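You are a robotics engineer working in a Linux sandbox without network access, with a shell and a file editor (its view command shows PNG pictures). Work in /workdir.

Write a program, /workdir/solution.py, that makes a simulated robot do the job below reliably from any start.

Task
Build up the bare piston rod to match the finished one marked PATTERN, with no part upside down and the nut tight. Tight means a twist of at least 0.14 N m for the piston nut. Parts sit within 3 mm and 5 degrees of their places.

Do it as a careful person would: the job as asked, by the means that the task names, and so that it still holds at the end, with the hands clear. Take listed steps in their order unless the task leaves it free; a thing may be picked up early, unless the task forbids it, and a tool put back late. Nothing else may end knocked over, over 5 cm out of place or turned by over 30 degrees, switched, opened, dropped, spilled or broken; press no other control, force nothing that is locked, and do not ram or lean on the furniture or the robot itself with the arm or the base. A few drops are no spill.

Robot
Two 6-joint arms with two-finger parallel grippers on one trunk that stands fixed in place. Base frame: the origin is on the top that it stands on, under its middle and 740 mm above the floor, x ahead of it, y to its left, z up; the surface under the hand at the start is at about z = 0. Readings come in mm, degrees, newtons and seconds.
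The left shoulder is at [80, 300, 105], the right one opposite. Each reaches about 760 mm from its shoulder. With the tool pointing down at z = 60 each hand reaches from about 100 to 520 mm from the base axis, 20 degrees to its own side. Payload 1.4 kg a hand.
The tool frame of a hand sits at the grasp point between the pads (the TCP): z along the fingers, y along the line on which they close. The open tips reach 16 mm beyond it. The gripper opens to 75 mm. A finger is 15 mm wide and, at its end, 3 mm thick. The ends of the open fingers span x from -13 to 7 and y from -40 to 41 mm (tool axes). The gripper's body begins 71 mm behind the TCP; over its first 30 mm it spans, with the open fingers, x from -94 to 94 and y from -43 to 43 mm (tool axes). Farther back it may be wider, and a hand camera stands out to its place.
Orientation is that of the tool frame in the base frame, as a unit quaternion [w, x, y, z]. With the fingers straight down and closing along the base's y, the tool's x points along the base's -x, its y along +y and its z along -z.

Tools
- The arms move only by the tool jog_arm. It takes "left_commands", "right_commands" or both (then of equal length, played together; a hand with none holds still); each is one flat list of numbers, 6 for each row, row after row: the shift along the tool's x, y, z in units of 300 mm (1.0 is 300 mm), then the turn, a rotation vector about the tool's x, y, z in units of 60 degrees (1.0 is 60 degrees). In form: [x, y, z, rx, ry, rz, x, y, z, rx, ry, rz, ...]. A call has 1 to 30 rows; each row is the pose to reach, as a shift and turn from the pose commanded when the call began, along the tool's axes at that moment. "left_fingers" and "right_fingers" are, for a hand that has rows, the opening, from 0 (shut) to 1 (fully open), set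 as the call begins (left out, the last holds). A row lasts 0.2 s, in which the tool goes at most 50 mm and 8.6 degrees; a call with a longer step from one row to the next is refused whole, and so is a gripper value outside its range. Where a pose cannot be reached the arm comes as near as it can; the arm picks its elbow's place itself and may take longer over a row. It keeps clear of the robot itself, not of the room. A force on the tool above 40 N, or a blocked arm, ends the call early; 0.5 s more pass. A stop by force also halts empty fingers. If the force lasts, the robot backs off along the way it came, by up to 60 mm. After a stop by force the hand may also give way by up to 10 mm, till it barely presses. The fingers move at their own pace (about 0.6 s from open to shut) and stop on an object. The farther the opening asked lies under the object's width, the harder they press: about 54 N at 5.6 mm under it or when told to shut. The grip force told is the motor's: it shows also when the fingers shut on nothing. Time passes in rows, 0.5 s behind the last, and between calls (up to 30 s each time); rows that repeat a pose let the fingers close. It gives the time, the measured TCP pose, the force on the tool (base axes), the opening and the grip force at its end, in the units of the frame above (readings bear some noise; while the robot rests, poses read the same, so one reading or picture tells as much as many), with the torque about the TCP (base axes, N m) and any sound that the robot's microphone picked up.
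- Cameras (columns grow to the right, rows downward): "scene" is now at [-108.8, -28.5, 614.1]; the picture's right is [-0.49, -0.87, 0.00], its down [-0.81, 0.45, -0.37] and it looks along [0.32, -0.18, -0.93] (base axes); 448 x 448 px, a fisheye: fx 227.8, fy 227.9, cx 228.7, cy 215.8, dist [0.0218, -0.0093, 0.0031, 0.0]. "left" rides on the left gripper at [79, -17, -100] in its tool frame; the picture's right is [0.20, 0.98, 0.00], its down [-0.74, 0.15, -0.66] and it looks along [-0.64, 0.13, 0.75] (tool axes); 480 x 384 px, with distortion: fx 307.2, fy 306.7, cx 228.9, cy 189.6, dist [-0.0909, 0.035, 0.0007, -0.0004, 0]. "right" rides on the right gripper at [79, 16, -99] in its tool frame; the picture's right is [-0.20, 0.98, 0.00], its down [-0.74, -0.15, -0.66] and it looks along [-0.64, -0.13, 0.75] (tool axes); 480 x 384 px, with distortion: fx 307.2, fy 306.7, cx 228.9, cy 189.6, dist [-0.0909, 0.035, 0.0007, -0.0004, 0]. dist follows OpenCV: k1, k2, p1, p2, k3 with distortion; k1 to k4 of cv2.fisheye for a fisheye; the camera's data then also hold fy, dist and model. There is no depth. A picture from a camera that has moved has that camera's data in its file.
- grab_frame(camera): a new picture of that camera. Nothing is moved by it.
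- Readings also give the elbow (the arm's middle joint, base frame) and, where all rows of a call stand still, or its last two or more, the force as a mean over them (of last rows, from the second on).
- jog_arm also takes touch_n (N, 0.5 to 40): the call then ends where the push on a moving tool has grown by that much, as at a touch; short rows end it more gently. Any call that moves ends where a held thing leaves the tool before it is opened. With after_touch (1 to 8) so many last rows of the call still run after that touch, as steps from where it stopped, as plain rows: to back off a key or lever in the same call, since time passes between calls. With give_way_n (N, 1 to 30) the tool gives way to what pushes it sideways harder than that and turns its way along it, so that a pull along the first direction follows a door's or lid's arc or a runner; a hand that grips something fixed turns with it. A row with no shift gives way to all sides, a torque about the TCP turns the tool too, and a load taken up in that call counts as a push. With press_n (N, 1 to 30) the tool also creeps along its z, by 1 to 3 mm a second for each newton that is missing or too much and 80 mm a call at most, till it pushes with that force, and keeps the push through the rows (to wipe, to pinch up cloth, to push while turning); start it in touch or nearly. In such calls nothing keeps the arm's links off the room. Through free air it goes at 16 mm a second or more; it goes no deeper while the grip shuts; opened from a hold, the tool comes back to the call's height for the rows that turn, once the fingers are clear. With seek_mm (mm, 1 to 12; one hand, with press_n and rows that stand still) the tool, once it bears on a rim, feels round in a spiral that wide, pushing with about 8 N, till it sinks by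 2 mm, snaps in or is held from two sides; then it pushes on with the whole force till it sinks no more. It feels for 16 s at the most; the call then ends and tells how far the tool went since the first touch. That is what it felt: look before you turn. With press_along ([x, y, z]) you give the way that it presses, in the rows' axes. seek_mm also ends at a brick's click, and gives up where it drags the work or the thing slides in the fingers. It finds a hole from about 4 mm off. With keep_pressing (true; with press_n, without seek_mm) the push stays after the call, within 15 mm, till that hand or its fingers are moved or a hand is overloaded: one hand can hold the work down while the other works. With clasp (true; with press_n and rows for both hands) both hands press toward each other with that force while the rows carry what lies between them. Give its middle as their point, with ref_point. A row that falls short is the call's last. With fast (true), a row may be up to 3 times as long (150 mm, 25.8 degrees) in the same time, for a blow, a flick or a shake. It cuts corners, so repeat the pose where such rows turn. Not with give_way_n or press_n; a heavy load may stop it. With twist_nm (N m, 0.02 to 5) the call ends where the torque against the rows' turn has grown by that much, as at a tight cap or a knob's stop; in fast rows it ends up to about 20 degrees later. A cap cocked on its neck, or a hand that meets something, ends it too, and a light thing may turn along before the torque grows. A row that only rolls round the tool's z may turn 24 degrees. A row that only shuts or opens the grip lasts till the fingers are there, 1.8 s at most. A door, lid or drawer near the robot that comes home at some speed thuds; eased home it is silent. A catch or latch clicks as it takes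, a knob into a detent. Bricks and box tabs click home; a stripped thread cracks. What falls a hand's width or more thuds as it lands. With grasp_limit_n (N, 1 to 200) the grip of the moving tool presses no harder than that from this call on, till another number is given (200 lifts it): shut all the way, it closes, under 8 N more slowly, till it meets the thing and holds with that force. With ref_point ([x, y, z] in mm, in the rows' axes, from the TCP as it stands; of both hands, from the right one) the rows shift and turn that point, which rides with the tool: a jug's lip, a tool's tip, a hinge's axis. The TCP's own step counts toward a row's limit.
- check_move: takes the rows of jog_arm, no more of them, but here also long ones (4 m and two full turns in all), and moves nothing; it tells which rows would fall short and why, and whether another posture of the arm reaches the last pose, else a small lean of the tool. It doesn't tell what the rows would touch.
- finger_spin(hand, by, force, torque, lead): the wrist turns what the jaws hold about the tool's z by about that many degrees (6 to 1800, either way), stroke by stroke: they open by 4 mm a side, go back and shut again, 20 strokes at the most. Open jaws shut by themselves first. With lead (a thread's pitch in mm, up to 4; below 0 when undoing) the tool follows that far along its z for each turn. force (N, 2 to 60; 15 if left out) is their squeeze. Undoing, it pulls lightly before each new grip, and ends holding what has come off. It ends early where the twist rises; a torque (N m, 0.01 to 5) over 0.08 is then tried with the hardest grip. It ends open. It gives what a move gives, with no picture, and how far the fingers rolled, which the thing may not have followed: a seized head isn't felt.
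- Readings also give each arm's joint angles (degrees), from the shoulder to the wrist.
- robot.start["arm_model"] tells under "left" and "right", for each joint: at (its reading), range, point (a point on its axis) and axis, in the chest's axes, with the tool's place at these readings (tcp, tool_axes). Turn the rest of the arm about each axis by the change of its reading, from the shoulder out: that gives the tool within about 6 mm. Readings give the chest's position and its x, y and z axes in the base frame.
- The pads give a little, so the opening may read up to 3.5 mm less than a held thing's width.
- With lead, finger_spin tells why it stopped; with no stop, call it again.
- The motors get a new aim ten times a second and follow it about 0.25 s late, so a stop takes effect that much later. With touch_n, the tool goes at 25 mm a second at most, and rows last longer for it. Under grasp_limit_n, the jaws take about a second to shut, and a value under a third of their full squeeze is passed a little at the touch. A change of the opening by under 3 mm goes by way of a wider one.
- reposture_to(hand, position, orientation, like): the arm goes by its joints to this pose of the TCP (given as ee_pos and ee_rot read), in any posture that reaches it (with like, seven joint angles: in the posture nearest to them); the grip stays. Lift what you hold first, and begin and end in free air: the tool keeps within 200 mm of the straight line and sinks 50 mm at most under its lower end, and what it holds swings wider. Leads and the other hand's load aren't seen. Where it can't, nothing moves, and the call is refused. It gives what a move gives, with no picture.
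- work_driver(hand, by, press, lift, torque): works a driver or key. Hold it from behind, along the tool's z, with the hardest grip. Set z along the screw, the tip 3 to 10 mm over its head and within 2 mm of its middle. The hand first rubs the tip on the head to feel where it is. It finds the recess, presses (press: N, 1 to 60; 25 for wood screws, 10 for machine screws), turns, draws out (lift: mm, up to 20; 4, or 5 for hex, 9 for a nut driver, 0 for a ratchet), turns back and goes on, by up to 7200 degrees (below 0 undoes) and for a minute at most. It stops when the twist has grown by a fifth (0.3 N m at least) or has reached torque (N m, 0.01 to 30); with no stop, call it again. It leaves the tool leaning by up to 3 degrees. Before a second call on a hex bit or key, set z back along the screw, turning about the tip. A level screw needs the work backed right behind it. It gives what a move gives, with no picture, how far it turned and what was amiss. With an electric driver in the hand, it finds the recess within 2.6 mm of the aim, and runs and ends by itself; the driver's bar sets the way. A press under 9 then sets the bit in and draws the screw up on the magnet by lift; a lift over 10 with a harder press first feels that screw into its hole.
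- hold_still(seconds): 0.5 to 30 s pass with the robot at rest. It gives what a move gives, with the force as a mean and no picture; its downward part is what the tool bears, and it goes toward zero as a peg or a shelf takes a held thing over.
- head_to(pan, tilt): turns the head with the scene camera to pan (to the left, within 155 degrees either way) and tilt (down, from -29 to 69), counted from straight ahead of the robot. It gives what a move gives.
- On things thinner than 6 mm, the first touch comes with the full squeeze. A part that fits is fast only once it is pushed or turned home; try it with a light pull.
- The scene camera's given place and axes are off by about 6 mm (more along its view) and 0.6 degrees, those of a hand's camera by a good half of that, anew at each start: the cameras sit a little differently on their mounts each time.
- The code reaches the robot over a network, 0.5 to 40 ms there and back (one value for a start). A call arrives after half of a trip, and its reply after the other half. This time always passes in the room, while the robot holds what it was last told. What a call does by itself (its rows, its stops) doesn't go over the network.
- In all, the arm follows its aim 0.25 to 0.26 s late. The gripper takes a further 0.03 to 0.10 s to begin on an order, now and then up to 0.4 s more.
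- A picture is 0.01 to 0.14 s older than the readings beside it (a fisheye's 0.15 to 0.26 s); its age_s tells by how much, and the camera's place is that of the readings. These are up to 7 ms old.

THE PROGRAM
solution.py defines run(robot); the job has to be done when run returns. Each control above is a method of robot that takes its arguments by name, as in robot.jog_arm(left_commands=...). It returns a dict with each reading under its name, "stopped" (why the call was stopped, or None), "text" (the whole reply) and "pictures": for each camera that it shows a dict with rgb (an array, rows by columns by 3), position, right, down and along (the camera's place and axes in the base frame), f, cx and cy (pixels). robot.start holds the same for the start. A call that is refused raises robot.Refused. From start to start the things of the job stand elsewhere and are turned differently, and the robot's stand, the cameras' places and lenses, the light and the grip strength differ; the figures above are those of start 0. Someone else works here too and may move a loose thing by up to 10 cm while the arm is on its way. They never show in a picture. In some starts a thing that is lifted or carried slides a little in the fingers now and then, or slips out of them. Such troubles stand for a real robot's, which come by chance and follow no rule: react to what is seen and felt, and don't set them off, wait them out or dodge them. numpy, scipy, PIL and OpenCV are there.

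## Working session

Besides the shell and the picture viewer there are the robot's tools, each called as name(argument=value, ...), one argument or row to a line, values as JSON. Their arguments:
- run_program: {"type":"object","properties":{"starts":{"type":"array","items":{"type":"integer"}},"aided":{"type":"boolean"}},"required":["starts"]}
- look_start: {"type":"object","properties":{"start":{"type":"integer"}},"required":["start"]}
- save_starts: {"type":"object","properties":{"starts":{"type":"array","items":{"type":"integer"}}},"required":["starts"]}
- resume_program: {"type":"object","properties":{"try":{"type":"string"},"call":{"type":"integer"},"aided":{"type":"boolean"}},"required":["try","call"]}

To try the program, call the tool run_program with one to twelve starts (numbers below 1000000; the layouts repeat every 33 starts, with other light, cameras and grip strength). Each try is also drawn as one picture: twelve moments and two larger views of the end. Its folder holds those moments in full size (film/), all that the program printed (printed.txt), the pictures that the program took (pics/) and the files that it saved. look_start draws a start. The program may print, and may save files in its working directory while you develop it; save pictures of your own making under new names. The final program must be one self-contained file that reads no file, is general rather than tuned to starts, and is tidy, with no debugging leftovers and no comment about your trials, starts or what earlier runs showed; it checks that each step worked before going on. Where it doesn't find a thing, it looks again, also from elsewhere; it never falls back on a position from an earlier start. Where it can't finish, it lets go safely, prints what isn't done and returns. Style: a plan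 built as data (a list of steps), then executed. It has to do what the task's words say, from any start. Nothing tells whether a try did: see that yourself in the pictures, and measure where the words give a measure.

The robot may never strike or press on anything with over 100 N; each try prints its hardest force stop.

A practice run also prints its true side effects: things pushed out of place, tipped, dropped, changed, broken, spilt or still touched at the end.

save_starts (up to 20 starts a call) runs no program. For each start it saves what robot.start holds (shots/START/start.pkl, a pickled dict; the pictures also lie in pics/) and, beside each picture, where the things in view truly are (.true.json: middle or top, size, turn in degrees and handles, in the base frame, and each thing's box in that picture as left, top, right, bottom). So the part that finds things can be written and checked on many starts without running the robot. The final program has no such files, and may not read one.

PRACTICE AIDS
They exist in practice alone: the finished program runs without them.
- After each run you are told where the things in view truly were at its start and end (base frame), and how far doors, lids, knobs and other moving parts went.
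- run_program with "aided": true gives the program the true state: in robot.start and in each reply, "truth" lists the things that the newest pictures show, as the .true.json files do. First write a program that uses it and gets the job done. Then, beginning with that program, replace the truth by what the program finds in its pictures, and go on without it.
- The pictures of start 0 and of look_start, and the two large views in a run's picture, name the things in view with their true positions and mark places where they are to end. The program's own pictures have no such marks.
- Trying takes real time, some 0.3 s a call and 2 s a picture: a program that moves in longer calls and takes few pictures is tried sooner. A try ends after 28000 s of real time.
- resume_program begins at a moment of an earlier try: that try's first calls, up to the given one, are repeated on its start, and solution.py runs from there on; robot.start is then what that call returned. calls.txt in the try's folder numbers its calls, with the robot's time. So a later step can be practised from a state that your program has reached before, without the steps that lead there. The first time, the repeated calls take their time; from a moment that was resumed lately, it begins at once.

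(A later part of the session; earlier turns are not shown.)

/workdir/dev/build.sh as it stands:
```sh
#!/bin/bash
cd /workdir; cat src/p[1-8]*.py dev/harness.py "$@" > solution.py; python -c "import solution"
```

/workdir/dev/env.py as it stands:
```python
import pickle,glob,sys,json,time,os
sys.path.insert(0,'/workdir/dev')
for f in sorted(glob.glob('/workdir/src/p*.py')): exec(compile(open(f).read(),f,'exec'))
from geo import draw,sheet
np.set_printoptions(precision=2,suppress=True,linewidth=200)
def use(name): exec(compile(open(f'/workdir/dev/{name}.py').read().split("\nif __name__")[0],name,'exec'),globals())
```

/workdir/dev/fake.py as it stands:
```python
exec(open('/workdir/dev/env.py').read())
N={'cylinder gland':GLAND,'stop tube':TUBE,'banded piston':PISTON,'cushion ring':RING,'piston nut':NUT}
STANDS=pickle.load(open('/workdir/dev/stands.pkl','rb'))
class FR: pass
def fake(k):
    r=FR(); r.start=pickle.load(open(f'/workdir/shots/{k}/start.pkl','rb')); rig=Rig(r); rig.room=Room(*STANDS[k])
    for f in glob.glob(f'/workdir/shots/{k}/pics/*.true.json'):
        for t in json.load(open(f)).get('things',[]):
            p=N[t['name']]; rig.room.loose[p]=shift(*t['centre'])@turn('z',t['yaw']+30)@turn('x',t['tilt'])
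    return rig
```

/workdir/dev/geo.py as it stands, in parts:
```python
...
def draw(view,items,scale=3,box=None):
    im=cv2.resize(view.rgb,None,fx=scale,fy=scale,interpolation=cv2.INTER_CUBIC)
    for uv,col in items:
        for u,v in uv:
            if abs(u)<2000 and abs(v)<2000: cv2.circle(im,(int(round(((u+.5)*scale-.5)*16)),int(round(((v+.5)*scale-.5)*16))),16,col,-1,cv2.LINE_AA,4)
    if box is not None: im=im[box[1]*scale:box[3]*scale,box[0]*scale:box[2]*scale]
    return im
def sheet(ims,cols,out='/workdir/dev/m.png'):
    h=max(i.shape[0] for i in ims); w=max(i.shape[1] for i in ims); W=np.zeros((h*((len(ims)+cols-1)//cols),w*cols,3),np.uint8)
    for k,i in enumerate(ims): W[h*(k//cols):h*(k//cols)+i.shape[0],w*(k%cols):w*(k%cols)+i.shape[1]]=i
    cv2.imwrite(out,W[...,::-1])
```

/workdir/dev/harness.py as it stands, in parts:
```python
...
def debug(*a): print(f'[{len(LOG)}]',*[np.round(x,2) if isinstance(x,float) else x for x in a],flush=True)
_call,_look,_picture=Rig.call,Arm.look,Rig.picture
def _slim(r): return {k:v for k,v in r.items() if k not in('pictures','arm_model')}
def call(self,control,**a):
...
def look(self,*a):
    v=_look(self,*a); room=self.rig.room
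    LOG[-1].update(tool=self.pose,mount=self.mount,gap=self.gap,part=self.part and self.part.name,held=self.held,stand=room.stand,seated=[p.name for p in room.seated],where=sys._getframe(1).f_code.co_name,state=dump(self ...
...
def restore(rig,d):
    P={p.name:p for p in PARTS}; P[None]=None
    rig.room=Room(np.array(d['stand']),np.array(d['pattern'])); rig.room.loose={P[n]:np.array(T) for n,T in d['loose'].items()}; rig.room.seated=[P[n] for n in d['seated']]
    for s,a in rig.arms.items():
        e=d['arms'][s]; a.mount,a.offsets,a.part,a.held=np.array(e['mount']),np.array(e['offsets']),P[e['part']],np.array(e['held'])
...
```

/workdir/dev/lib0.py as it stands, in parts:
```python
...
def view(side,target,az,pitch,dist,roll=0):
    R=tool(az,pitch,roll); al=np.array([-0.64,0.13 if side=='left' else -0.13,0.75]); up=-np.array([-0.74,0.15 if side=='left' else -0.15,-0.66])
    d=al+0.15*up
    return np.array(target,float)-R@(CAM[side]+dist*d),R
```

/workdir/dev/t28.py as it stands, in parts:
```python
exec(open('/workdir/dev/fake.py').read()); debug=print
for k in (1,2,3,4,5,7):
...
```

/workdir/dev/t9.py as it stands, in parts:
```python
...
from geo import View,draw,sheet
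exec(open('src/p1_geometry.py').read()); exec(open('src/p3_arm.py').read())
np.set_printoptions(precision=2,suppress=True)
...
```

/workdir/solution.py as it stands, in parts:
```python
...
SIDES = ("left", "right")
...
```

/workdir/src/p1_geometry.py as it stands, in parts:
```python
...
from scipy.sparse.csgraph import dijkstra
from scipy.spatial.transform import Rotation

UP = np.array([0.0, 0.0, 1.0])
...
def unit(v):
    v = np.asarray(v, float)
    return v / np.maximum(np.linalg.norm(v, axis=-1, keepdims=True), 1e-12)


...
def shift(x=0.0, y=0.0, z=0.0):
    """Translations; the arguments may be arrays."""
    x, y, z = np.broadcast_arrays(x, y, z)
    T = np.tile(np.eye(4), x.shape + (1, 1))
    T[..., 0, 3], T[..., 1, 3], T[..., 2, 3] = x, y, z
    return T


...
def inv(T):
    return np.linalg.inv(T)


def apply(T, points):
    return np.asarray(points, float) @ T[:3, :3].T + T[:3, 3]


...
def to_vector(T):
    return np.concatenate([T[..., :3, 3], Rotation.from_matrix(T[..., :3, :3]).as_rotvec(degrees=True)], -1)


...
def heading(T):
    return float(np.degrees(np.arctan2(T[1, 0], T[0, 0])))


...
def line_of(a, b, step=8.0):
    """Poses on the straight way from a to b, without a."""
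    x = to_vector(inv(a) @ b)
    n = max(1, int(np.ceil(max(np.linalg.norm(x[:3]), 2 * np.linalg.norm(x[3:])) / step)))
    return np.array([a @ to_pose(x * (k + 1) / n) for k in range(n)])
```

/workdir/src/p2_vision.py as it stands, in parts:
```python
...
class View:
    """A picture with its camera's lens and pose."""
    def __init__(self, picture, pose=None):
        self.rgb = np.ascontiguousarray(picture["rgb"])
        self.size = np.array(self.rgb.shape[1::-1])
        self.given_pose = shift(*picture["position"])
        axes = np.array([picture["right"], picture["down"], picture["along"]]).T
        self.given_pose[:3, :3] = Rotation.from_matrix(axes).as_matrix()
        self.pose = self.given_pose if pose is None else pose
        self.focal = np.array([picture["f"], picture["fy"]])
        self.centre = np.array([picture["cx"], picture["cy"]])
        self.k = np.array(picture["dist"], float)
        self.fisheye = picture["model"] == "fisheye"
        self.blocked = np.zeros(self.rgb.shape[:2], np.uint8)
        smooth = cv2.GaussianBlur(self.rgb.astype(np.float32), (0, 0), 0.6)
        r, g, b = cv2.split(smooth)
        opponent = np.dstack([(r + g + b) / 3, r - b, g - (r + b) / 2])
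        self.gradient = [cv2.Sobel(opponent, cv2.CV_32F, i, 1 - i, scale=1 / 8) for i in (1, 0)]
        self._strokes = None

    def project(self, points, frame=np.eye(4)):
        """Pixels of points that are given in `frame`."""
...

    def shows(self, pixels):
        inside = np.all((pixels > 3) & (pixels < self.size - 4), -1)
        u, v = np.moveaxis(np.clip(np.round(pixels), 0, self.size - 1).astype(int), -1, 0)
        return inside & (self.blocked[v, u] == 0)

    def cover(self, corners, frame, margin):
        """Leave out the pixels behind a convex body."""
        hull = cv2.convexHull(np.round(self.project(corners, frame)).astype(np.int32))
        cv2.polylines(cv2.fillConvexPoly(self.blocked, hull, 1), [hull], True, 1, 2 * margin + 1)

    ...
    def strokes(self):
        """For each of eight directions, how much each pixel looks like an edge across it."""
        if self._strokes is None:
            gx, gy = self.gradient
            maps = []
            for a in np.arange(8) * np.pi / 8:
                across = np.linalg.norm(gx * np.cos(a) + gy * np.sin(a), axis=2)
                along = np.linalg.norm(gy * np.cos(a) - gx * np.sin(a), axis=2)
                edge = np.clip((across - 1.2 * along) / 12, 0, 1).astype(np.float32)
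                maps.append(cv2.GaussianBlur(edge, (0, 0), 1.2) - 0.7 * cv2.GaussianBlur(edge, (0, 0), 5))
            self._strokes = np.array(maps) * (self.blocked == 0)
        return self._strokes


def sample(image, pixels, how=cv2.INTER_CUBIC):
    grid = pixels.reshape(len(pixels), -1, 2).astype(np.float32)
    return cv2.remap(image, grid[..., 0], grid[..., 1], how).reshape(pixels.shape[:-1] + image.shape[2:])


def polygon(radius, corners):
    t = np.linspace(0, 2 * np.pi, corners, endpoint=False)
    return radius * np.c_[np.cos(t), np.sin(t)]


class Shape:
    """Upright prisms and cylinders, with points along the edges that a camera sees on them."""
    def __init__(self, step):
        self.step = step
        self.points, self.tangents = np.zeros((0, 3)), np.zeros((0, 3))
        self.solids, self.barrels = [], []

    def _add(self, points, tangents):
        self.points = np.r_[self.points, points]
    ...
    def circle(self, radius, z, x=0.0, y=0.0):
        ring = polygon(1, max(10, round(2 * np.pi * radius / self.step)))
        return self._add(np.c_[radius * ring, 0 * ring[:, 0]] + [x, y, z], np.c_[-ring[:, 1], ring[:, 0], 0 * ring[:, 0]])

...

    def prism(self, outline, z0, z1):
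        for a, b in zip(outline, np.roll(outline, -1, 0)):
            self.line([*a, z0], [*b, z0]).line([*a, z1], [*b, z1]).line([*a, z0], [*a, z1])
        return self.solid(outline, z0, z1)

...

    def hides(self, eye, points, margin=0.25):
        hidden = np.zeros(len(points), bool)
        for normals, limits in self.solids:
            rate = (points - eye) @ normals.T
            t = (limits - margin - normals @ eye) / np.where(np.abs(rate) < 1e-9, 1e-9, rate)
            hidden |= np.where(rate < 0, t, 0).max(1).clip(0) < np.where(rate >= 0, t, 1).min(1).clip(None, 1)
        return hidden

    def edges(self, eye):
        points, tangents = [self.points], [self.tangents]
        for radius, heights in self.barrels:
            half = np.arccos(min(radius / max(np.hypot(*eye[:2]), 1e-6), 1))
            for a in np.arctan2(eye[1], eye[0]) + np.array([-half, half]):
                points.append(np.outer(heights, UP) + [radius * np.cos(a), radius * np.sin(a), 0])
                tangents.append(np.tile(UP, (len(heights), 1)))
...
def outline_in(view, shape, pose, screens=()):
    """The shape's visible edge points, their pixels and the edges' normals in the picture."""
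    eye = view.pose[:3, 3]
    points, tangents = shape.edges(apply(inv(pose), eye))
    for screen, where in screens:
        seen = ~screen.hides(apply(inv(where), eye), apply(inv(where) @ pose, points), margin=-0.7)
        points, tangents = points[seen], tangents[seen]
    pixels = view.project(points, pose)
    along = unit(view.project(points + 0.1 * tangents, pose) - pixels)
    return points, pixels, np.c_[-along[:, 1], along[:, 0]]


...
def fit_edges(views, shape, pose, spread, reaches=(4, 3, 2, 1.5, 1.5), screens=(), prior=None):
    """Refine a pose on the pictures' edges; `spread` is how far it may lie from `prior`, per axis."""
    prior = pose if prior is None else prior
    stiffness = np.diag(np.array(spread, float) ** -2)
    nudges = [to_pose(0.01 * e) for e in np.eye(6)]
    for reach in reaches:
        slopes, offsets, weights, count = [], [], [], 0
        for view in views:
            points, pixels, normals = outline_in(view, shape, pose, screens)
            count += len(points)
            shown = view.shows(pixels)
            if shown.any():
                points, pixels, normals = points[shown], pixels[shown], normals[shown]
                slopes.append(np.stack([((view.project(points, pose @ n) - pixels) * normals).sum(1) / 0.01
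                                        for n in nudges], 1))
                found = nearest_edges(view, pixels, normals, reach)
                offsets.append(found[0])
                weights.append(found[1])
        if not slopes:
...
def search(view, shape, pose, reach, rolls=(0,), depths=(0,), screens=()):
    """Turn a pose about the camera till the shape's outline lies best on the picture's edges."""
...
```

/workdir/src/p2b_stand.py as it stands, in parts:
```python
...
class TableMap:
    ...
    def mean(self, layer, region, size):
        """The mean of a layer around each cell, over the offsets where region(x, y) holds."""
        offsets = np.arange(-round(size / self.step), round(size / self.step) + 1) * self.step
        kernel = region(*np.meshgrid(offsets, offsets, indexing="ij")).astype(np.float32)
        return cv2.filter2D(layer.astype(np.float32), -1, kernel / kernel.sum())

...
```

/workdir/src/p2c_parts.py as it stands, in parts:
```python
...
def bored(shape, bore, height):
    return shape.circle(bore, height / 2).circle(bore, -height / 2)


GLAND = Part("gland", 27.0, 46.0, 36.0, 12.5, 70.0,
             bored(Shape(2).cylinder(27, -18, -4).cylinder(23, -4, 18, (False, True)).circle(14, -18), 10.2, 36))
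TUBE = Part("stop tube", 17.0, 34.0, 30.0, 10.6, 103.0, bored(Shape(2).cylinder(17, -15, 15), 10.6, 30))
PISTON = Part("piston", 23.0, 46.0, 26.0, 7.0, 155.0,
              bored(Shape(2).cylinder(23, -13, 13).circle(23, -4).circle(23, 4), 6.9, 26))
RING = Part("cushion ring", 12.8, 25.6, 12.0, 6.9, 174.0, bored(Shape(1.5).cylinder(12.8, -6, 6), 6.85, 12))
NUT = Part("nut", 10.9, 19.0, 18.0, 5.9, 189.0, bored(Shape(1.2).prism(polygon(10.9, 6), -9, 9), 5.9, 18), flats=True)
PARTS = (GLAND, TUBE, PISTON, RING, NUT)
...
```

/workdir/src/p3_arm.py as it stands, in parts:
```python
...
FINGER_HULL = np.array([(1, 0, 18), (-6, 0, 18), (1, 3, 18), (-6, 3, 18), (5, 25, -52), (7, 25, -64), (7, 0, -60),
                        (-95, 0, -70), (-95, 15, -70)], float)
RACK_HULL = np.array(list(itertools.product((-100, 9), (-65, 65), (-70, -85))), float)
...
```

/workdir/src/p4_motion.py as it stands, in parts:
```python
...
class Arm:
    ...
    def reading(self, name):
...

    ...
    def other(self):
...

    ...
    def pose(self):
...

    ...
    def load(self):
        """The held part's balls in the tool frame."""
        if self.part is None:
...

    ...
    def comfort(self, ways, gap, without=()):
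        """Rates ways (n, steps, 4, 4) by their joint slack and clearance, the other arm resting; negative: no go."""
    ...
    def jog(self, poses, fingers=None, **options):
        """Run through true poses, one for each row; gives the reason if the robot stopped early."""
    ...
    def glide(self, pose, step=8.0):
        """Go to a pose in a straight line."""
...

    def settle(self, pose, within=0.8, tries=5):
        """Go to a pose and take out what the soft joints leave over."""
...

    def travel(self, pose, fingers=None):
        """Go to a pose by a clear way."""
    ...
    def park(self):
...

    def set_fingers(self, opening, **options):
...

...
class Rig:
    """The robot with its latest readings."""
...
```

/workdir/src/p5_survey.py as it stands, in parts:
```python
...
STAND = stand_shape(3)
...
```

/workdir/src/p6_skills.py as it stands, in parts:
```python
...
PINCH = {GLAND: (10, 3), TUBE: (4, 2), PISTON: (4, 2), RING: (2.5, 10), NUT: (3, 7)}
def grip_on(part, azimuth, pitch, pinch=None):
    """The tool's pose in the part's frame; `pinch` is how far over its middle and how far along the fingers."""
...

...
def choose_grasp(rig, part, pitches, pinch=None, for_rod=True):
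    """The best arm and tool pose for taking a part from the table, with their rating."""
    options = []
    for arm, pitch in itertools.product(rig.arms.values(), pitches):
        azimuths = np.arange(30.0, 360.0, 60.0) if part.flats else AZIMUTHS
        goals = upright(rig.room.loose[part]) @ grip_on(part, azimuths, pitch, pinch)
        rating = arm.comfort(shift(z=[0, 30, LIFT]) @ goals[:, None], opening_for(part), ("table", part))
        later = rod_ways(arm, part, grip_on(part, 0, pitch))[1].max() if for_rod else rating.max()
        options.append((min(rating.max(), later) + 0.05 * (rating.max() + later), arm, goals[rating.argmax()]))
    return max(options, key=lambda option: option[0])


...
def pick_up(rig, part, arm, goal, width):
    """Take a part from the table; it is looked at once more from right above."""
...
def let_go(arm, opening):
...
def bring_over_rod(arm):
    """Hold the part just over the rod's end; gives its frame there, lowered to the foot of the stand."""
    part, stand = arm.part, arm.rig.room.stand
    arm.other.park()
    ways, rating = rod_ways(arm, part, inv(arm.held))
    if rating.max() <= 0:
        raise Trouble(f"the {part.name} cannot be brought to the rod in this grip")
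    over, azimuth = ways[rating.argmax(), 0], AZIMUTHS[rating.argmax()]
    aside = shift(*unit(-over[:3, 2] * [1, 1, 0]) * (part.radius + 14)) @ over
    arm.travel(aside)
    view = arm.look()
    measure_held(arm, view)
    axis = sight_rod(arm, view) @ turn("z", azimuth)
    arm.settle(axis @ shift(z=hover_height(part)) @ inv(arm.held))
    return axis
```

View /workdir/dev/m.png

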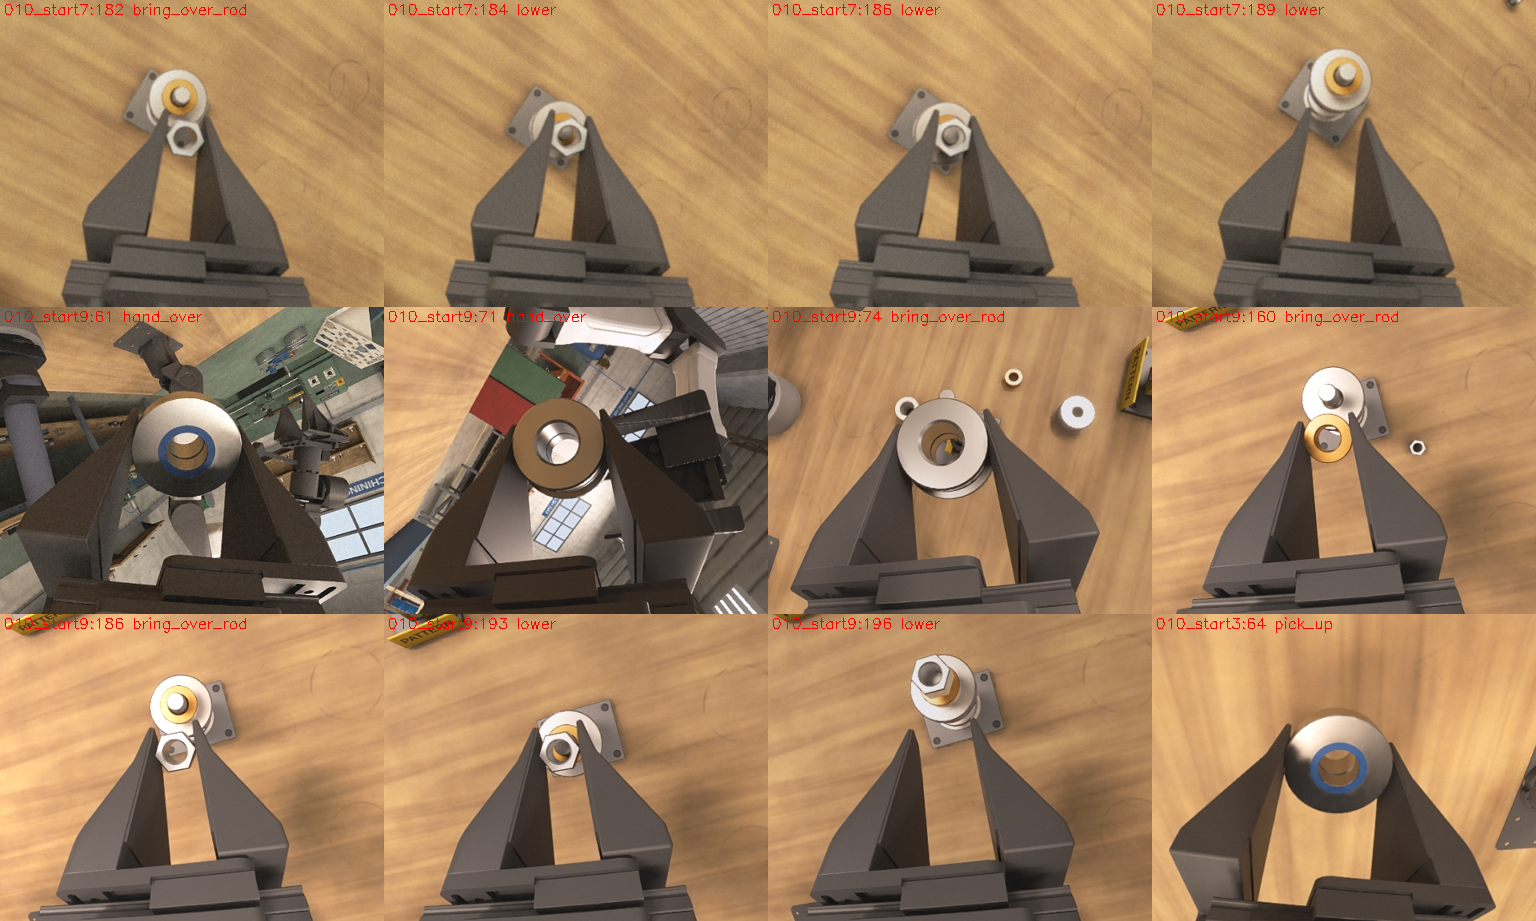

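```bash
cd /workdir && sed -i 's/np.arange(30.0, 360.0, 60.0) if part.flats/np.arange(0.0, 360.0, 60.0) if part.flats/; s/(part.radius + 14)) @ over/(1.5 * part.radius + 14)) @ over/' src/p6_skills.py && cat > dev/state.py <<'EOF'
import sys,pickle,glob
L=pickle.load(open(glob.glob(f'/workdir/runs/{sys.argv[1]}*/log.pkl')[0],'rb')); n=int(sys.argv[2])
i=max(i for i,l in enumerate(L[:n]) if 'state' in l); print('state of call',i+1,L[i]['where'],file=sys.stderr)
open('/workdir/dev/state_.py','w').write('STATE='+repr(L[i]['state'])+'\n')
EOF
python dev/state.py 010_start9 170; sed -n 168,171p runs/010_start9/calls.txt
cat > dev/exp2.py <<'EOF'
def where(arm,axis):
    P=inv(axis)@arm.pose@arm.held
    return np.r_[apply(P,[0,0,-9]),np.degrees(P[:2,2]),heading(P)]
def tr(rig): return [(t['centre'],t['yaw'],t['tilt'],{k:v for k,v in t.items() if k not in('centre','yaw','tilt','name','size','box','foot_top_z')}) for t in rig.state.get('truth',[]) if 'nut' in t['name']]
def extra(rig): return [l for l in rig.state['text'].split('\n') if not l.startswith(('left_','right_','chest','head','clock','left joints','right joints','truth'))]
@guarded
def run(robot):
    rig=Rig(robot); restore(rig,STATE); room=rig.room; part=NUT
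    PINCH[NUT]=(5,8)
    r,arm,goal=choose_grasp(rig,part,(-20,-25,-30,-35)); pick_up(rig,part,arm,goal,part.width)
    axis=bring_over_rod(arm)
    arm.settle(axis@shift(z=206)@inv(arm.held),.6); debug(where(arm,axis),tr(rig))
    for z in (202,199,196):
        arm.jog(line_of(arm.pose,axis@shift(z=z)@inv(arm.held),2)); debug(z,where(arm,axis),arm.reading('force'),tr(rig),extra(rig))
    arm.look()
    let_go(arm,31); back=unit(-arm.pose[:3,2]*[1,1,0]); nut=arm.pose@arm.held
    arm.glide(shift(*(back*30+15*UP))@arm.pose); v=arm.look()
    fit=fit_edges([v],NUT.shape,nut,(2,2,2,1,1,8),(6,4,3,2,1.5)); debug('nut',fit.quality,to_vector(inv(room.stand)@fit.pose),tr(rig))
    yaw=heading(inv(room.stand)@fit.pose)
    best=(0,)
    for a in rig.arms.values():
        for p in (30,35,40,45):
            for a0 in yaw+np.arange(0,360,60.):
                ways=room.stand@shift(z=195)@grip_on(NUT,a0-np.arange(0,121,15.),p,(3,6))
                r=a.comfort(ways[None],31,('rod','clutter'))[0]
                if r>best[0]: best=(r,a,p,a0)
    debug(best[0],best[1].side,best[2:]); _,a,p,a0=best
    a.other.park(); arm=a
    G=lambda az,z:room.stand@shift(z=z)@grip_on(NUT,az,p,(3,6))
    arm.travel(G(a0,199)@shift(z=-45),31); v=arm.look()
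    arm.settle(G(a0,199)@shift(z=-20)); arm.settle(G(a0,199)); arm.look(); z=199
    for k in range(6):
        arm.set_fingers(0); debug('shut',arm.gap,arm.reading('force'),arm.reading('torque'),tr(rig),extra(rig))
        arm.jog(G(a0-np.arange(7.5,121,7.5),z-3)); debug('turned',arm.gap,to_vector(inv(G(a0-120,z))@arm.pose),arm.reading('force'),np.array(arm.reading('torque'))*100,tr(rig),extra(rig))
        arm.look()
        arm.set_fingers(31); arm.jog(G(a0-np.arange(120-7.5,-1,-7.5),z)); arm.settle(G(a0,z))
EOF
dev/build.sh dev/state_.py dev/exp2.py
```

```text
168 324.7 s jog_arm
169 326.4 s jog_arm
170 326.4 s grab_frame
171 327.4 s jog_armstate of call 170 lower
```

resume_program(
  try="010_start9",
  call=170,
  aided=true,
)

```text
start 9: the program ran to its end; ended at 326 s after 0 calls; force stops 0; side effects: none; picture: runs/011_start9/film.png
truly, at the start (base frame, mm): cylinder gland middle [216.0, 184.0, 18.0], turned -75.0 degrees; stop tube middle [239.0, 49.0, 15.0], turned 76.0 degrees; banded piston middle [465.0, 107.0, 13.0], turned 121.0 degrees; cushion ring middle [370.0, 140.0, 6.0], turned 84.0 degrees; piston nut middle [264.0, -54.0, 9.0], turned 36.0 degrees
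truly, at the end (base frame, mm): cylinder gland middle [330.0, 25.0, 70.0], turned 145.0 degrees; stop tube middle [330.0, 25.0, 103.0], turned 95.0 degrees; banded piston middle [330.0, 25.0, 155.0], turned 124.0 degrees; cushion ring middle [330.0, 25.0, 174.0], turned 87.0 degrees; piston nut middle [264.0, -54.0, 9.0], turned 36.0 degrees
CRASH KeyError('left') [('run', 1200), ('run', 1214), ('__init__', 833), ('__init__', 632)]
calls 0 real 577
```

```bash
cd /workdir && sed -n 632p solution.py; cat >> dev/harness.py <<'EOF'
def resumed(robot):
    class Shim:
        def __getattr__(s,n): return getattr(robot,n)
    s=Shim(); pic=dict(rgb=np.zeros((8,8,3),np.uint8),position=[0,0,0],right=[1,0,0],down=[0,1,0],along=[0,0,1],f=1,fy=1,cx=0,cy=0,dist=[0]*5,model='radial')
    rng=[[-148,173],[-88,118],[0,0],[2,175],[-88,88],[2,178],[-118,118]]
    s.start=dict(robot.start,pictures=dict(left=pic,right=pic),arm_model={k:dict(range=RANGES[k]) for k in SIDES})
    if 'left_ee_pos' not in s.start: s.start.update({k:v for k,v in robot.hold_still(seconds=.5).items() if k!='pictures'})
    rig=Rig(s); restore(rig,STATE); return rig
EOF
python - <<'EOF'
import pickle
m=pickle.load(open('/workdir/shots/1/start.pkl','rb'))['arm_model']; R={k:[list(map(float,r)) for r in m[k]['range']] for k in('left','right')}; print(R)
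open('/workdir/dev/harness.py','a').write('RANGES='+repr(R)+'\n')
EOF
sed -i 's/rig=Rig(robot); restore(rig,STATE);/rig=resumed(robot);/' dev/exp2.py; dev/build.sh dev/state_.py dev/exp2.py
```

```text
        self.given_mount = inv(self.read_pose) @ View(rig.robot.start["pictures"][side]).given_pose
{'left': [[-148.0, 173.0], [-88.0, 118.0], [0.0, 0.0], [2.0, 175.0], [-88.0, 88.0], [2.0, 178.0], [-118.0, 118.0]], 'right': [[-148.0, 173.0], [-88.0, 118.0], [0.0, 0.0], [2.0, 175.0], [-88.0, 88.0], [2.0, 178.0], [-118.0, 118.0]]}
```

resume_program(
  try="010_start9",
  call=170,
  aided=true,
)

```text
start 9: the program ran to its end; ended at 382 s after 43 calls; force stops 0; side effects: none; picture: runs/012_start9/film.png
truly, at the start (base frame, mm): cylinder gland middle [216.0, 184.0, 18.0], turned -75.0 degrees; stop tube middle [239.0, 49.0, 15.0], turned 76.0 degrees; banded piston middle [465.0, 107.0, 13.0], turned 121.0 degrees; cushion ring middle [370.0, 140.0, 6.0], turned 84.0 degrees; piston nut middle [264.0, -54.0, 9.0], turned 36.0 degrees
truly, at the end (base frame, mm): cylinder gland middle [330.0, 25.0, 70.0], turned 145.0 degrees; stop tube middle [330.0, 25.0, 103.0], turned 95.0 degrees; banded piston middle [330.0, 25.0, 155.0], turned 124.0 degrees; cushion ring middle [330.0, 25.0, 174.0], turned 87.0 degrees; piston nut middle [181.0, 88.0, 9.0], turned 159.0 degrees
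[11] at grasp nut 0.62 [-1.7  0.6 -3.4 -0.4  0.  -0.2] [-0.2  0.3  0.5  0.1 -0.1  0.1] [-1.7, 0.2, 1.0]
[14] in hand nut 0.96 0.43 [-0.4 -0.7  1.   1.1 -0.1 -0.5] [-5.9 -0.7 16.2] [ 0.6  0.  -0.8] 18.2
[17] in hand nut 0.83 0.43 [-0.4 -0.2  0.5  0.2 -0.1 -0.2] [-6.3 -0.9 16.7] [ 0.6  0.  -0.8] 18.2
[17] rod 0.84 0.86 [-1.  -0.7 -1.9  0.6 -0.4  0.3]
[23] [ -0.    0.4 196.8   0.   -0.3  -0. ] [([326.0, 24.0, 210.0], -96.0, 2, {})]
[24] 202 [ -0.   -0.5 193.7   0.1  -0.    0. ] [-0.2, 1.9, 0.4] [([325.0, 25.0, 207.0], -96.0, 2, {})] []
[25] 199 [  0.   -0.  190.4   0.1  -0.1   0. ] [0.9, 3.4, 1.6] [([325.0, 25.0, 204.0], -96.0, 2, {})] []
[26] 196 [ -0.4   0.4 188.9   0.3  -0.   -0.1] [-0.5, -0.7, 1.4] [([325.0, 25.0, 203.0], -96.0, 2, {})] []
[30] nut 0.3 [  -1.5   -0.2  195.7    1.2    0.9 -136.6] [([181.0, 88.0, 9.0], 159.0, 0, {})]
[30] 7.61 right (45, np.float64(103.39464507865381))
[39] shut 11.0 [2.1, 1.7, 1.9] [-0.12, 0.11, 0.14] [] []
[40] turned 0.0 [ -7.2   2.2   2.2 -16.8  -2.2 -14.8] [1.1, 2.8, 1.6] [-4. -2. -7.] [] ['stopped in row 15 (right hand): the held thing left the tool; the commanded pose is now the measured one']
CRASH Trouble('the robot refused a move: row 1 steps farther than a row can; nothing moved') [('jog', 754), ('send', 762), ('call', 1179), ('call', 841)]
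calls 43 real 130
```

```bash
cd /workdir && cat > dev/logs.py <<'EOF'
exec(open('/workdir/dev/fake.py').read())
P_={p.name:p for p in PARTS}
_c={}
def load(run):
    if run not in _c: _c[run]=pickle.load(open(glob.glob(f'/workdir/runs/{run}/log.pkl')[0],'rb'))
    return _c[run]
def vw(l,margin=7):
    v=View(l['pic'],l['tool']@l['mount'])
    for body in [FINGER_HULL*[1,s,1]+[0,s*l['gap']/2,0] for s in(-1,1)]+[RACK_HULL]: v.cover(body,l['tool'],margin)
    return v
def crop(v,items,c,half=60,scale=4,label=''):
    c=np.clip(np.round(c).astype(int),half,v.size-half); im=draw(v,items,scale,(c[0]-half,c[1]-half,c[0]+half,c[1]+half)).copy(); cv2.putText(im,label,(3,14),0,.5,(255,0,0)); return im
def px(v,shape,pose,screens=()):
    p=outline_in(v,shape,pose,screens)[1]; return p[v.shows(p)]
def truth(l,part): 
    t=[t for t in l['r'].get('truth',[]) if N[t['name']] is part]; return t[0] if t else None
EOF
cat > dev/t29.py <<'EOF'
exec(open('/workdir/dev/logs.py').read())
L=load('012_start9'); ims=[]
for i in (14,17,27):
    l=L[i-1]; v=vw(l); held=L[26]['held']; nut=l['tool']@held; items=[(px(v,NUT.shape,nut),(255,0,0))]
    if i>14:
        scr=[(NUT.shape,nut)]+[(p.shape,l['stand']@shift(z=p.seat)) for p in PARTS[:4]]
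        f=fit_edges([v],STAND,search(v,STAND,l['stand'],12,screens=scr),(4,4,3,.7,.7,1),(4,3,2,1.5,1.5),scr); items.append((px(v,STAND,f.pose,scr),(0,0,255)))
        if i==17: F=f.pose
        else: items.append((px(v,Shape(1).circle(5.5,194).circle(23,168),F),(0,255,0)))
        print(to_vector(inv(l['stand']@shift(z=194))@f.pose@shift(z=194)))
    ims.append(crop(v,items,v.project(nut[:3,3])+[0,-25],65,4,str(i)))
sheet(ims,3)
for i in range(14,28): print(i+1,L[i]['r'].get('right_joint angles'),L[i]['r'].get('right_ee_pos'),(truth(L[i],NUT) or {}).get('centre'))
EOF
python dev/t29.py
```

```text
[-0.99 -0.7  -1.94  0.6  -0.38  0.27]
[ 0.84  0.21 -0.28 -0.03 -0.18  0.03]
15 [66.0, 13.1, 0.0, 71.0, 78.3, 122.2, -51.3] [310.2, -27.7, 252.0] [323.0, -35.0, 239.0]
16 [75.4, 18.4, 0.0, 70.8, 81.3, 124.4, -98.1] [282.6, 39.2, 236.0] [296.0, 29.0, 220.0]
17 None None [296.0, 29.0, 220.0]
18 [71.0, 16.9, 0.0, 73.4, 75.9, 124.2, -103.9] [311.3, 33.1, 236.7] [323.0, 25.0, 220.0]
19 [70.7, 16.9, 0.0, 73.4, 75.7, 124.2, -104.1] [312.9, 33.3, 236.8] [324.0, 25.0, 220.0]
20 [70.4, 16.3, 0.0, 75.9, 73.4, 123.4, -104.7] [313.6, 33.4, 228.1] [325.0, 25.0, 211.0]
21 [70.7, 16.6, 0.0, 75.4, 74.1, 123.6, -104.1] [312.0, 33.5, 228.6] [325.0, 24.0, 211.0]
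22 [70.6, 16.6, 0.0, 75.8, 73.8, 123.6, -104.0] [312.5, 33.2, 227.0] [325.0, 24.0, 210.0]
23 [70.8, 16.6, 0.0, 76.0, 73.6, 124.2, -104.0] [312.8, 33.2, 227.6] [326.0, 24.0, 210.0]
24 [70.8, 16.3, 0.0, 76.9, 72.8, 123.9, -104.0] [312.2, 33.8, 224.6] [325.0, 25.0, 207.0]
25 [70.7, 16.1, 0.0, 78.0, 71.8, 123.9, -104.0] [312.6, 33.5, 221.3] [325.0, 25.0, 204.0]
26 [70.7, 16.1, 0.0, 78.4, 71.3, 124.0, -104.1] [313.2, 33.6, 219.8] [325.0, 25.0, 203.0]
27 None None [325.0, 25.0, 203.0]
28 [70.6, 16.2, 0.0, 78.6, 71.0, 124.2, -104.1] [313.8, 33.8, 219.2] [161.0, 96.0, 15.0]
```

View /workdir/dev/m.png

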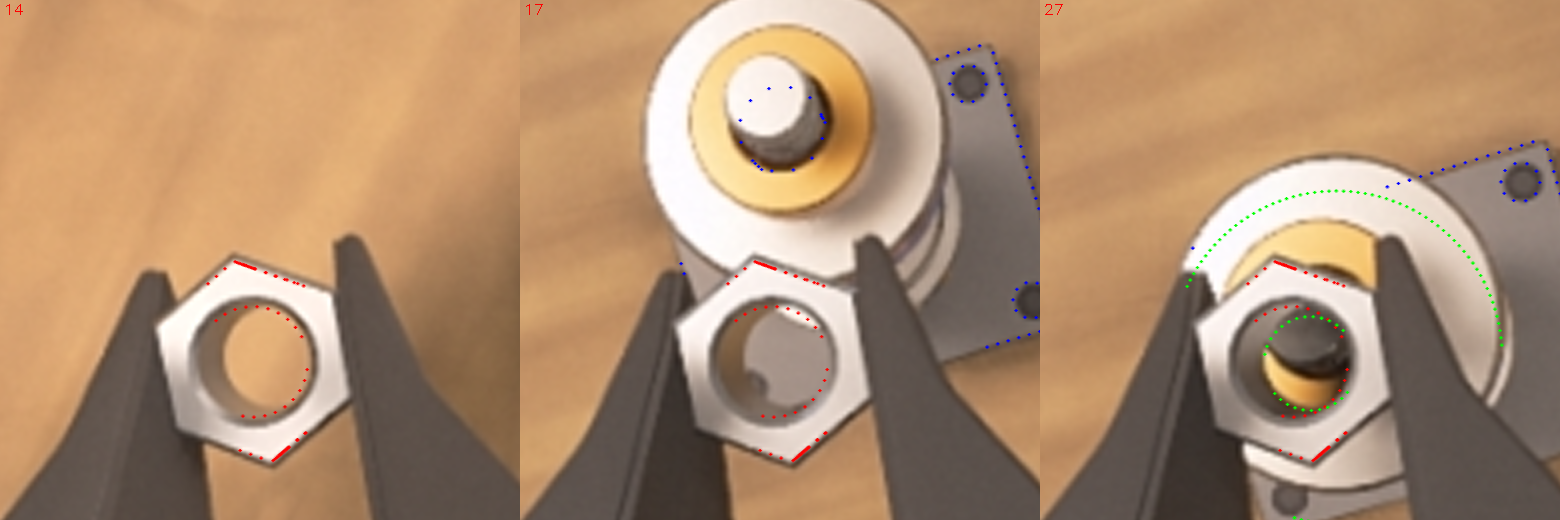

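```bash
cd /workdir && cat > dev/t30.py <<'EOF'
exec(open('/workdir/dev/logs.py').read())
ims=[]
for run in('010_start9','010_start7','010_start1'):
    for i,l in enumerate(load(run)):
        if l.get('where')=='bring_over_rod' and l['part']!='gland' and l['part']:
            v=vw(l); ims.append(crop(v,[],v.project([0,0,175],l['stand'])+[0,18],60,3,f"{run[4:]}:{i+1}"))
for run,i in(('010_start9',71),('010_start7',74),('010_start1',75)):
    l=load(run)[i-1]; v=vw(l); ims.append(crop(v,[],v.project([0,0,18],l['tool']@l['held']),90,2))
sheet(ims,4)
EOF
python dev/t30.py
```

```text
(no output)
```

View /workdir/dev/m.png

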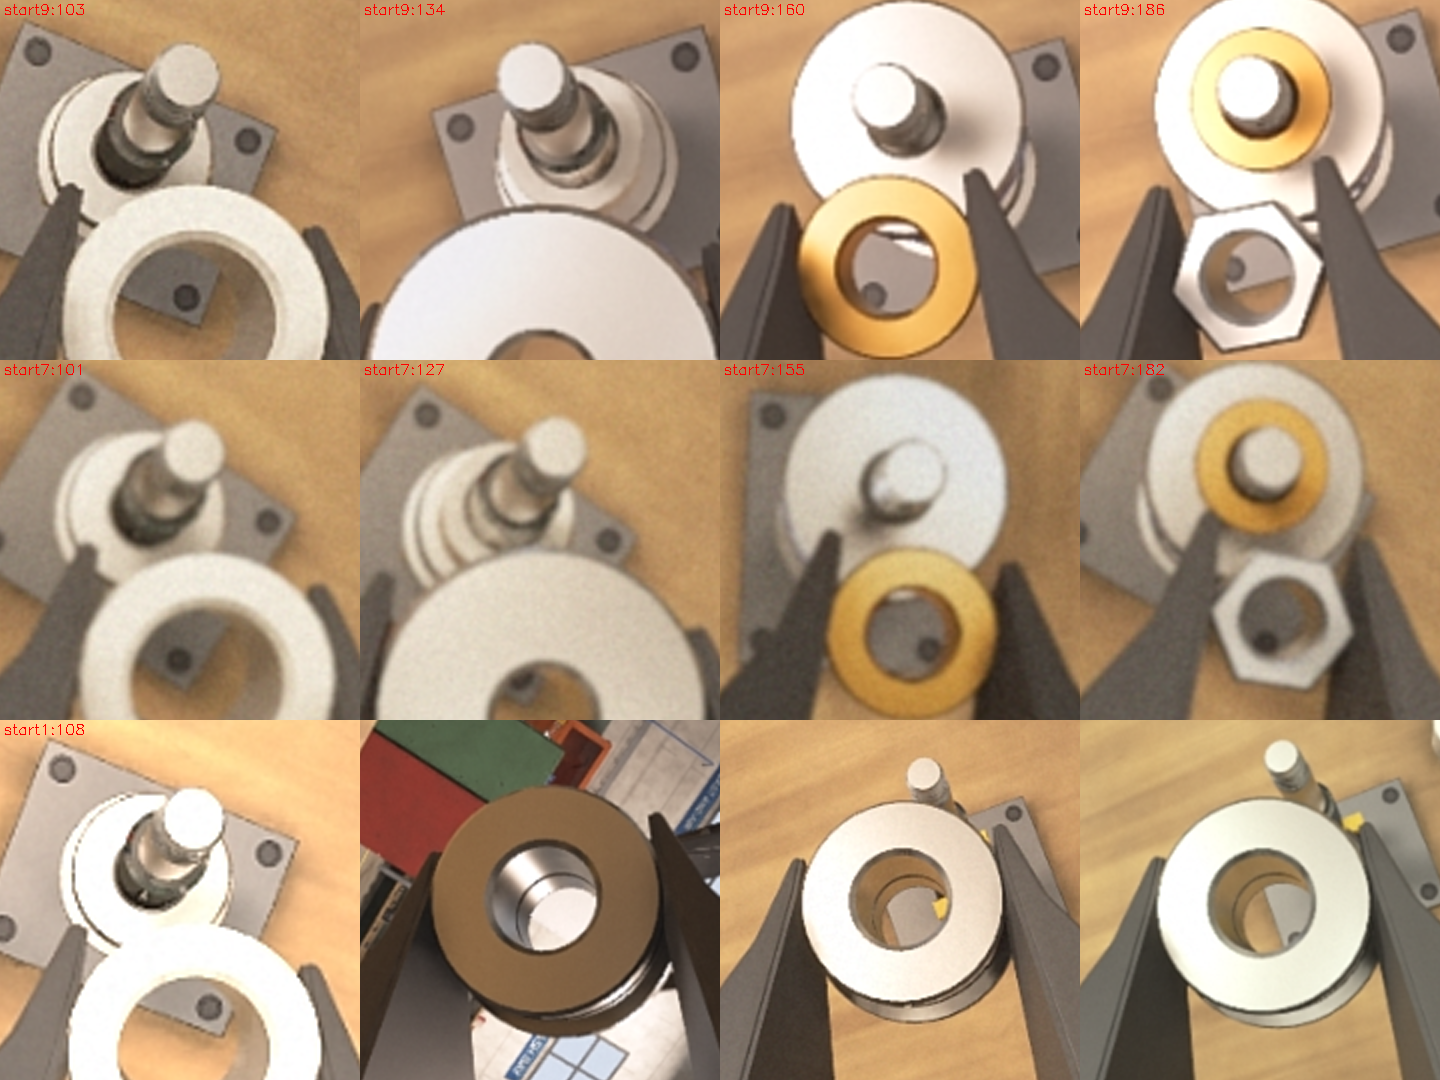

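```bash
cd /workdir && python - <<'EOF'
s=open('src/p1_geometry.py').read()
s=s.replace('from scipy.spatial.transform','from scipy.spatial import ConvexHull\nfrom scipy.spatial.transform')
open('src/p1_geometry.py','w').write(s)

s=open('src/p2_vision.py').read()
s=s.replace('''        self._strokes = None

    def project''','''        self.screens = []
        self._strokes = None

    def project''')
s=s.replace('''        self.solids, self.barrels = [], []
''','''        self.solids, self.barrels = [], []
        self.bore = None
''')
s=s.replace('''    def prism(self''','''    def hull(self, corners):
        planes = ConvexHull(corners).equations
        self.solids.append((planes[:, :3], -planes[:, 3]))
        return self

    def prism(self''')
s=s.replace('''    def hides(self, eye, points, margin=0.25):''','''    def bored(self, radius, mouth, half):
        """A bore from -half to half, whose mouths are chamfered out to `mouth`."""
        self.bore = radius, half
        return self.circle(mouth, half).circle(mouth, -half).circle(radius, half - 1.5).circle(radius, 1.5 - half)

    def hides(self, eye, points, margin=0.25):''')
s=s.replace('''.clip(None, 1)
        return hidden
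''','''.clip(None, 1)
        if self.bore:
            radius, half = self.bore
            rays = points - eye
            t = ((np.array([[half], [-half]]) - eye[2]) / (rays[:, 2] + 1e-9)).clip(0, 1)
            crossing = np.linalg.norm(eye[:2] + t[..., None] * rays[:, :2], axis=2)
            hidden &= ~np.all(crossing < radius + margin, 0)
        return hidden
''')
s=s.replace('''    for screen, where in screens:
        seen = ~screen.hides(apply(inv(where), eye), apply(inv(where) @ pose, points), margin=-0.7)''','''    for screen, where in [*screens, *view.screens]:
        seen = ~screen.hides(apply(inv(where), eye), apply(inv(where) @ pose, points), margin=-1.0)''')
s=s.replace('''    def shows(self, pixels):
        inside = np.all((pixels > 3) & (pixels < self.size - 4), -1)
        u, v''','''    def frames(self, pixels):
        return np.all((pixels > 3) & (pixels < self.size - 4), -1)

    def shows(self, pixels):
        u, v''').replace('return inside & (self.blocked[v, u] == 0)','return self.frames(pixels) & (self.blocked[v, u] == 0)')
s=s.replace('self._strokes = np.array(maps) * (self.blocked == 0)','self._strokes = np.array(maps)')
s=s.replace('''            count += len(points)
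            shown = view.shows(pixels)''','''            count += len(shape.edges(apply(inv(pose), view.pose[:3, 3]))[0])
            shown = view.frames(pixels)''')
s=s.replace('''        return self.circle(mouth, half).circle(mouth, -half).circle(radius, half - 1.5).circle(radius, 1.5 - half)''','''        return self.circle(mouth, half).circle(mouth, -half).circle(radius, half - 0.6).circle(radius, 0.6 - half)''')
open('src/p2_vision.py','w').write(s)
EOF
cat > dev/t31.py <<'EOF'
exec(open('/workdir/dev/logs.py').read())
def vw2(l):
    v=vw(l); h=Shape(1)
    for body in [FINGER_HULL*[1,s,1]+[0,s*l['gap']/2,0] for s in(-1,1)]+[RACK_HULL]: h.hull(body)
    v.screens=[(h,l['tool'])]; return v
D={GLAND:(23,18),TUBE:(17,15),PISTON:(23,13),RING:(13,6),NUT:(9.5,9)}
import matplotlib
if 0: pass
EOF
cat > dev/t31.py <<'EOF'
exec(open('/workdir/dev/logs.py').read())
D={GLAND:(23,18),TUBE:(17,15),PISTON:(23,13),RING:(13,6),NUT:(9.5,9)}
prof={}
for run in('010_start9','010_start7','010_start1','012_start9'):
    for i,l in enumerate(load(run)):
        if l.get('where') in('bring_over_rod','lower') and l['part']:
            p=P_[l['part']]; v=View(l['pic'],l['tool']@l['mount']); R,h=D[p]; T=l['tool']@l['held']
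            S=Shape(1).circle(R-.2,h) if p is not NUT else Shape(1).prism(polygon((R-.2)/.866,6),8.9,9)
            f=fit_edges([v],S,T,(3,3,5,.5,.5,8 if p is NUT else .01),(5,4,3,2,1.5,1.5))
            if f.quality<.6: continue
            r=np.arange(4,R+2,.1); a=polygon(1,60) if p is not NUT else polygon(1,12)[1::2]
            g=sample(v.rgb.astype(np.float32),v.project(np.dstack([r[:,None]*a[:,0],r[:,None]*a[:,1],h+0*r[:,None]*a[:,0]]),f.pose))
            prof.setdefault(p,[]).append(np.median(np.linalg.norm(np.gradient(g,axis=0),axis=2),1)); 
            print(run,i+1,p.name,round(f.quality,2),to_vector(inv(T)@f.pose)[:3],(inv(l['tool'])@f.pose)[:3,3])
for p,P in prof.items():
    m=np.mean(P,0); r=np.arange(4,D[p][0]+2,.1); print(p.name,[(round(r[i],1),round(m[i],1)) for i in range(1,len(m)-1) if m[i]>m[i-1] and m[i]>m[i+1] and m[i]>1.5])
EOF
python dev/t31.py | sed 's/np.float[0-9]*//g'
```

```text
010_start9 74 gland 0.96 [ 0.22  0.94 -2.76] [-10.91  -0.18  11.92]
010_start9 78 gland 1.0 [ 0.38  0.56 -1.23] [-11.02  -0.44  12.3 ]
010_start9 103 stop tube 0.87 [0.03 0.05 0.95] [-2.49 -1.26  4.75]
010_start9 105 stop tube 0.93 [0.05 0.2  1.65] [-2.32 -1.36  4.57]
010_start9 111 stop tube 0.62 [ 1.24 -0.2   2.44] [-0.89 -0.94  4.57]
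010_start9 134 piston 1.0 [ 0.11 -0.12  0.89] [-3.86 -0.13  7.58]
010_start9 138 piston 1.0 [ 0.1  -0.13  1.08] [-3.82 -0.18  7.59]
010_start9 141 piston 1.0 [ 0.09 -0.14  1.1 ] [-3.82 -0.17  7.57]
010_start9 160 cushion ring 0.96 [-0.04  0.01 -0.34] [-5.54  0.03 15.47]
010_start9 165 cushion ring 0.79 [-0.3  -0.42 -0.55] [-4.91  0.17 14.73]
010_start9 167 cushion ring 0.88 [-0.23 -1.03  2.35] [-3.06  0.74 12.48]
010_start9 186 nut 0.96 [-0.14 -0.08  1.69] [-6.78 -0.17 12.09]
010_start9 191 nut 0.98 [ 1.13 -0.09  1.74] [-7.19 -0.28 12.61]
010_start9 193 nut 0.98 [ 1.1  -0.12  1.81] [-7.13 -0.25 12.57]
010_start7 74 gland 1.0 [-0.47 -1.76 -4.73] [-13.46   0.23  13.15]
010_start7 79 gland 1.0 [-0.35 -1.09 -2.3 ] [-13.54   0.06  13.36]
010_start7 84 gland 0.76 [-0.46 -1.34 -2.24] [-13.33  -0.02  13.52]
010_start7 101 stop tube 0.85 [0.31 0.25 2.01] [-2.75  0.54  3.37]
010_start7 104 stop tube 1.0 [ 0.21 -0.19  1.99] [-2.67  0.49  3.21]
010_start7 108 stop tube 0.64 [ 0.36 -0.42  3.17] [-1.92  0.24  2.29]
010_start7 127 piston 0.89 [-0.4   0.35  3.22] [-5.5   0.56  5.67]
010_start7 131 piston 0.91 [0.02 0.23 1.18] [-5.34  0.49  5.52]
010_start7 135 piston 0.91 [ 0.35 -0.15 -0.44] [-6.06  0.88  7.  ]
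010_start7 155 cushion ring 0.89 [ 0.92 -0.32 -1.83] [-6.36  0.84 14.27]
010_start7 158 cushion ring 0.97 [ 0.75 -0.03 -0.73] [-5.49  0.61 12.91]
010_start7 160 cushion ring 0.93 [0.63 0.07 0.06] [-5.11  0.47 12.21]
010_start7 182 nut 0.97 [ 0.54 -0.91  0.84] [-7.16  1.23 13.11]
010_start7 184 nut 0.87 [ 1.   -0.08  1.43] [-6.3   1.04 13.25]
010_start7 186 nut 0.87 [ 0.9  -0.13  1.48] [-6.36  1.02 13.14]
010_start1 75 gland 1.0 [ 0.24 -0.28 -0.12] [-11.79   0.28  11.21]
010_start1 81 gland 1.0 [0.2  0.15 1.04] [-11.92  -0.02  11.52]
010_start1 87 gland 0.78 [-0.3  -0.02  1.11] [-11.53  -0.03  11.89]
010_start1 108 stop tube 0.95 [0.02 0.31 1.31] [-2.45 -0.42  3.87]
010_start1 112 stop tube 0.92 [-0.03  0.26  1.52] [-2.35 -0.49  3.94]
012_start9 17 nut 0.98 [0.18 0.12 1.87] [-4.76 -0.47 14.69]
gland [((4.1), (1.8)), ((4.3), (1.9)), ((4.6), (1.9)), ((4.8), (1.9)), ((5.2), (2.0)), ((5.5), (1.8)), ((10.5), (6.7)), ((11.8), (25.0)), ((22.8), (38.0)), ((23.6), (8.4)), ((24.3), (2.3)), ((24.6), (2.1))]
stop tube [((4.8), (1.9)), ((5.1), (2.0)), ((5.5), (1.7)), ((6.2), (1.6)), ((6.5), (1.6)), ((6.7), (1.6)), ((7.0), (1.6)), ((7.5), (1.5)), ((7.7), (1.6)), ((8.5), (1.8)), ((9.3), (3.0)), ((10.2), (15.0)), ((11.2), (3.8)), ((11.5), (5.3)), ((16.8), (23.1))]
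piston [((4.4), (1.6)), ((5.7), (1.6)), ((6.9), (3.8)), ((7.1), (3.8)), ((7.5), (4.0)), ((8.1), (21.8)), ((22.8), (24.1)), ((23.6), (7.8))]
cushion ring [((5.2), (4.9)), ((5.6), (3.9)), ((6.0), (4.3)), ((7.5), (15.7)), ((12.8), (15.5))]
nut [((4.5), (2.0)), ((5.0), (2.4)), ((6.1), (6.5)), ((6.8), (24.6)), ((9.4), (31.6)), ((10.6), (3.3))]
```

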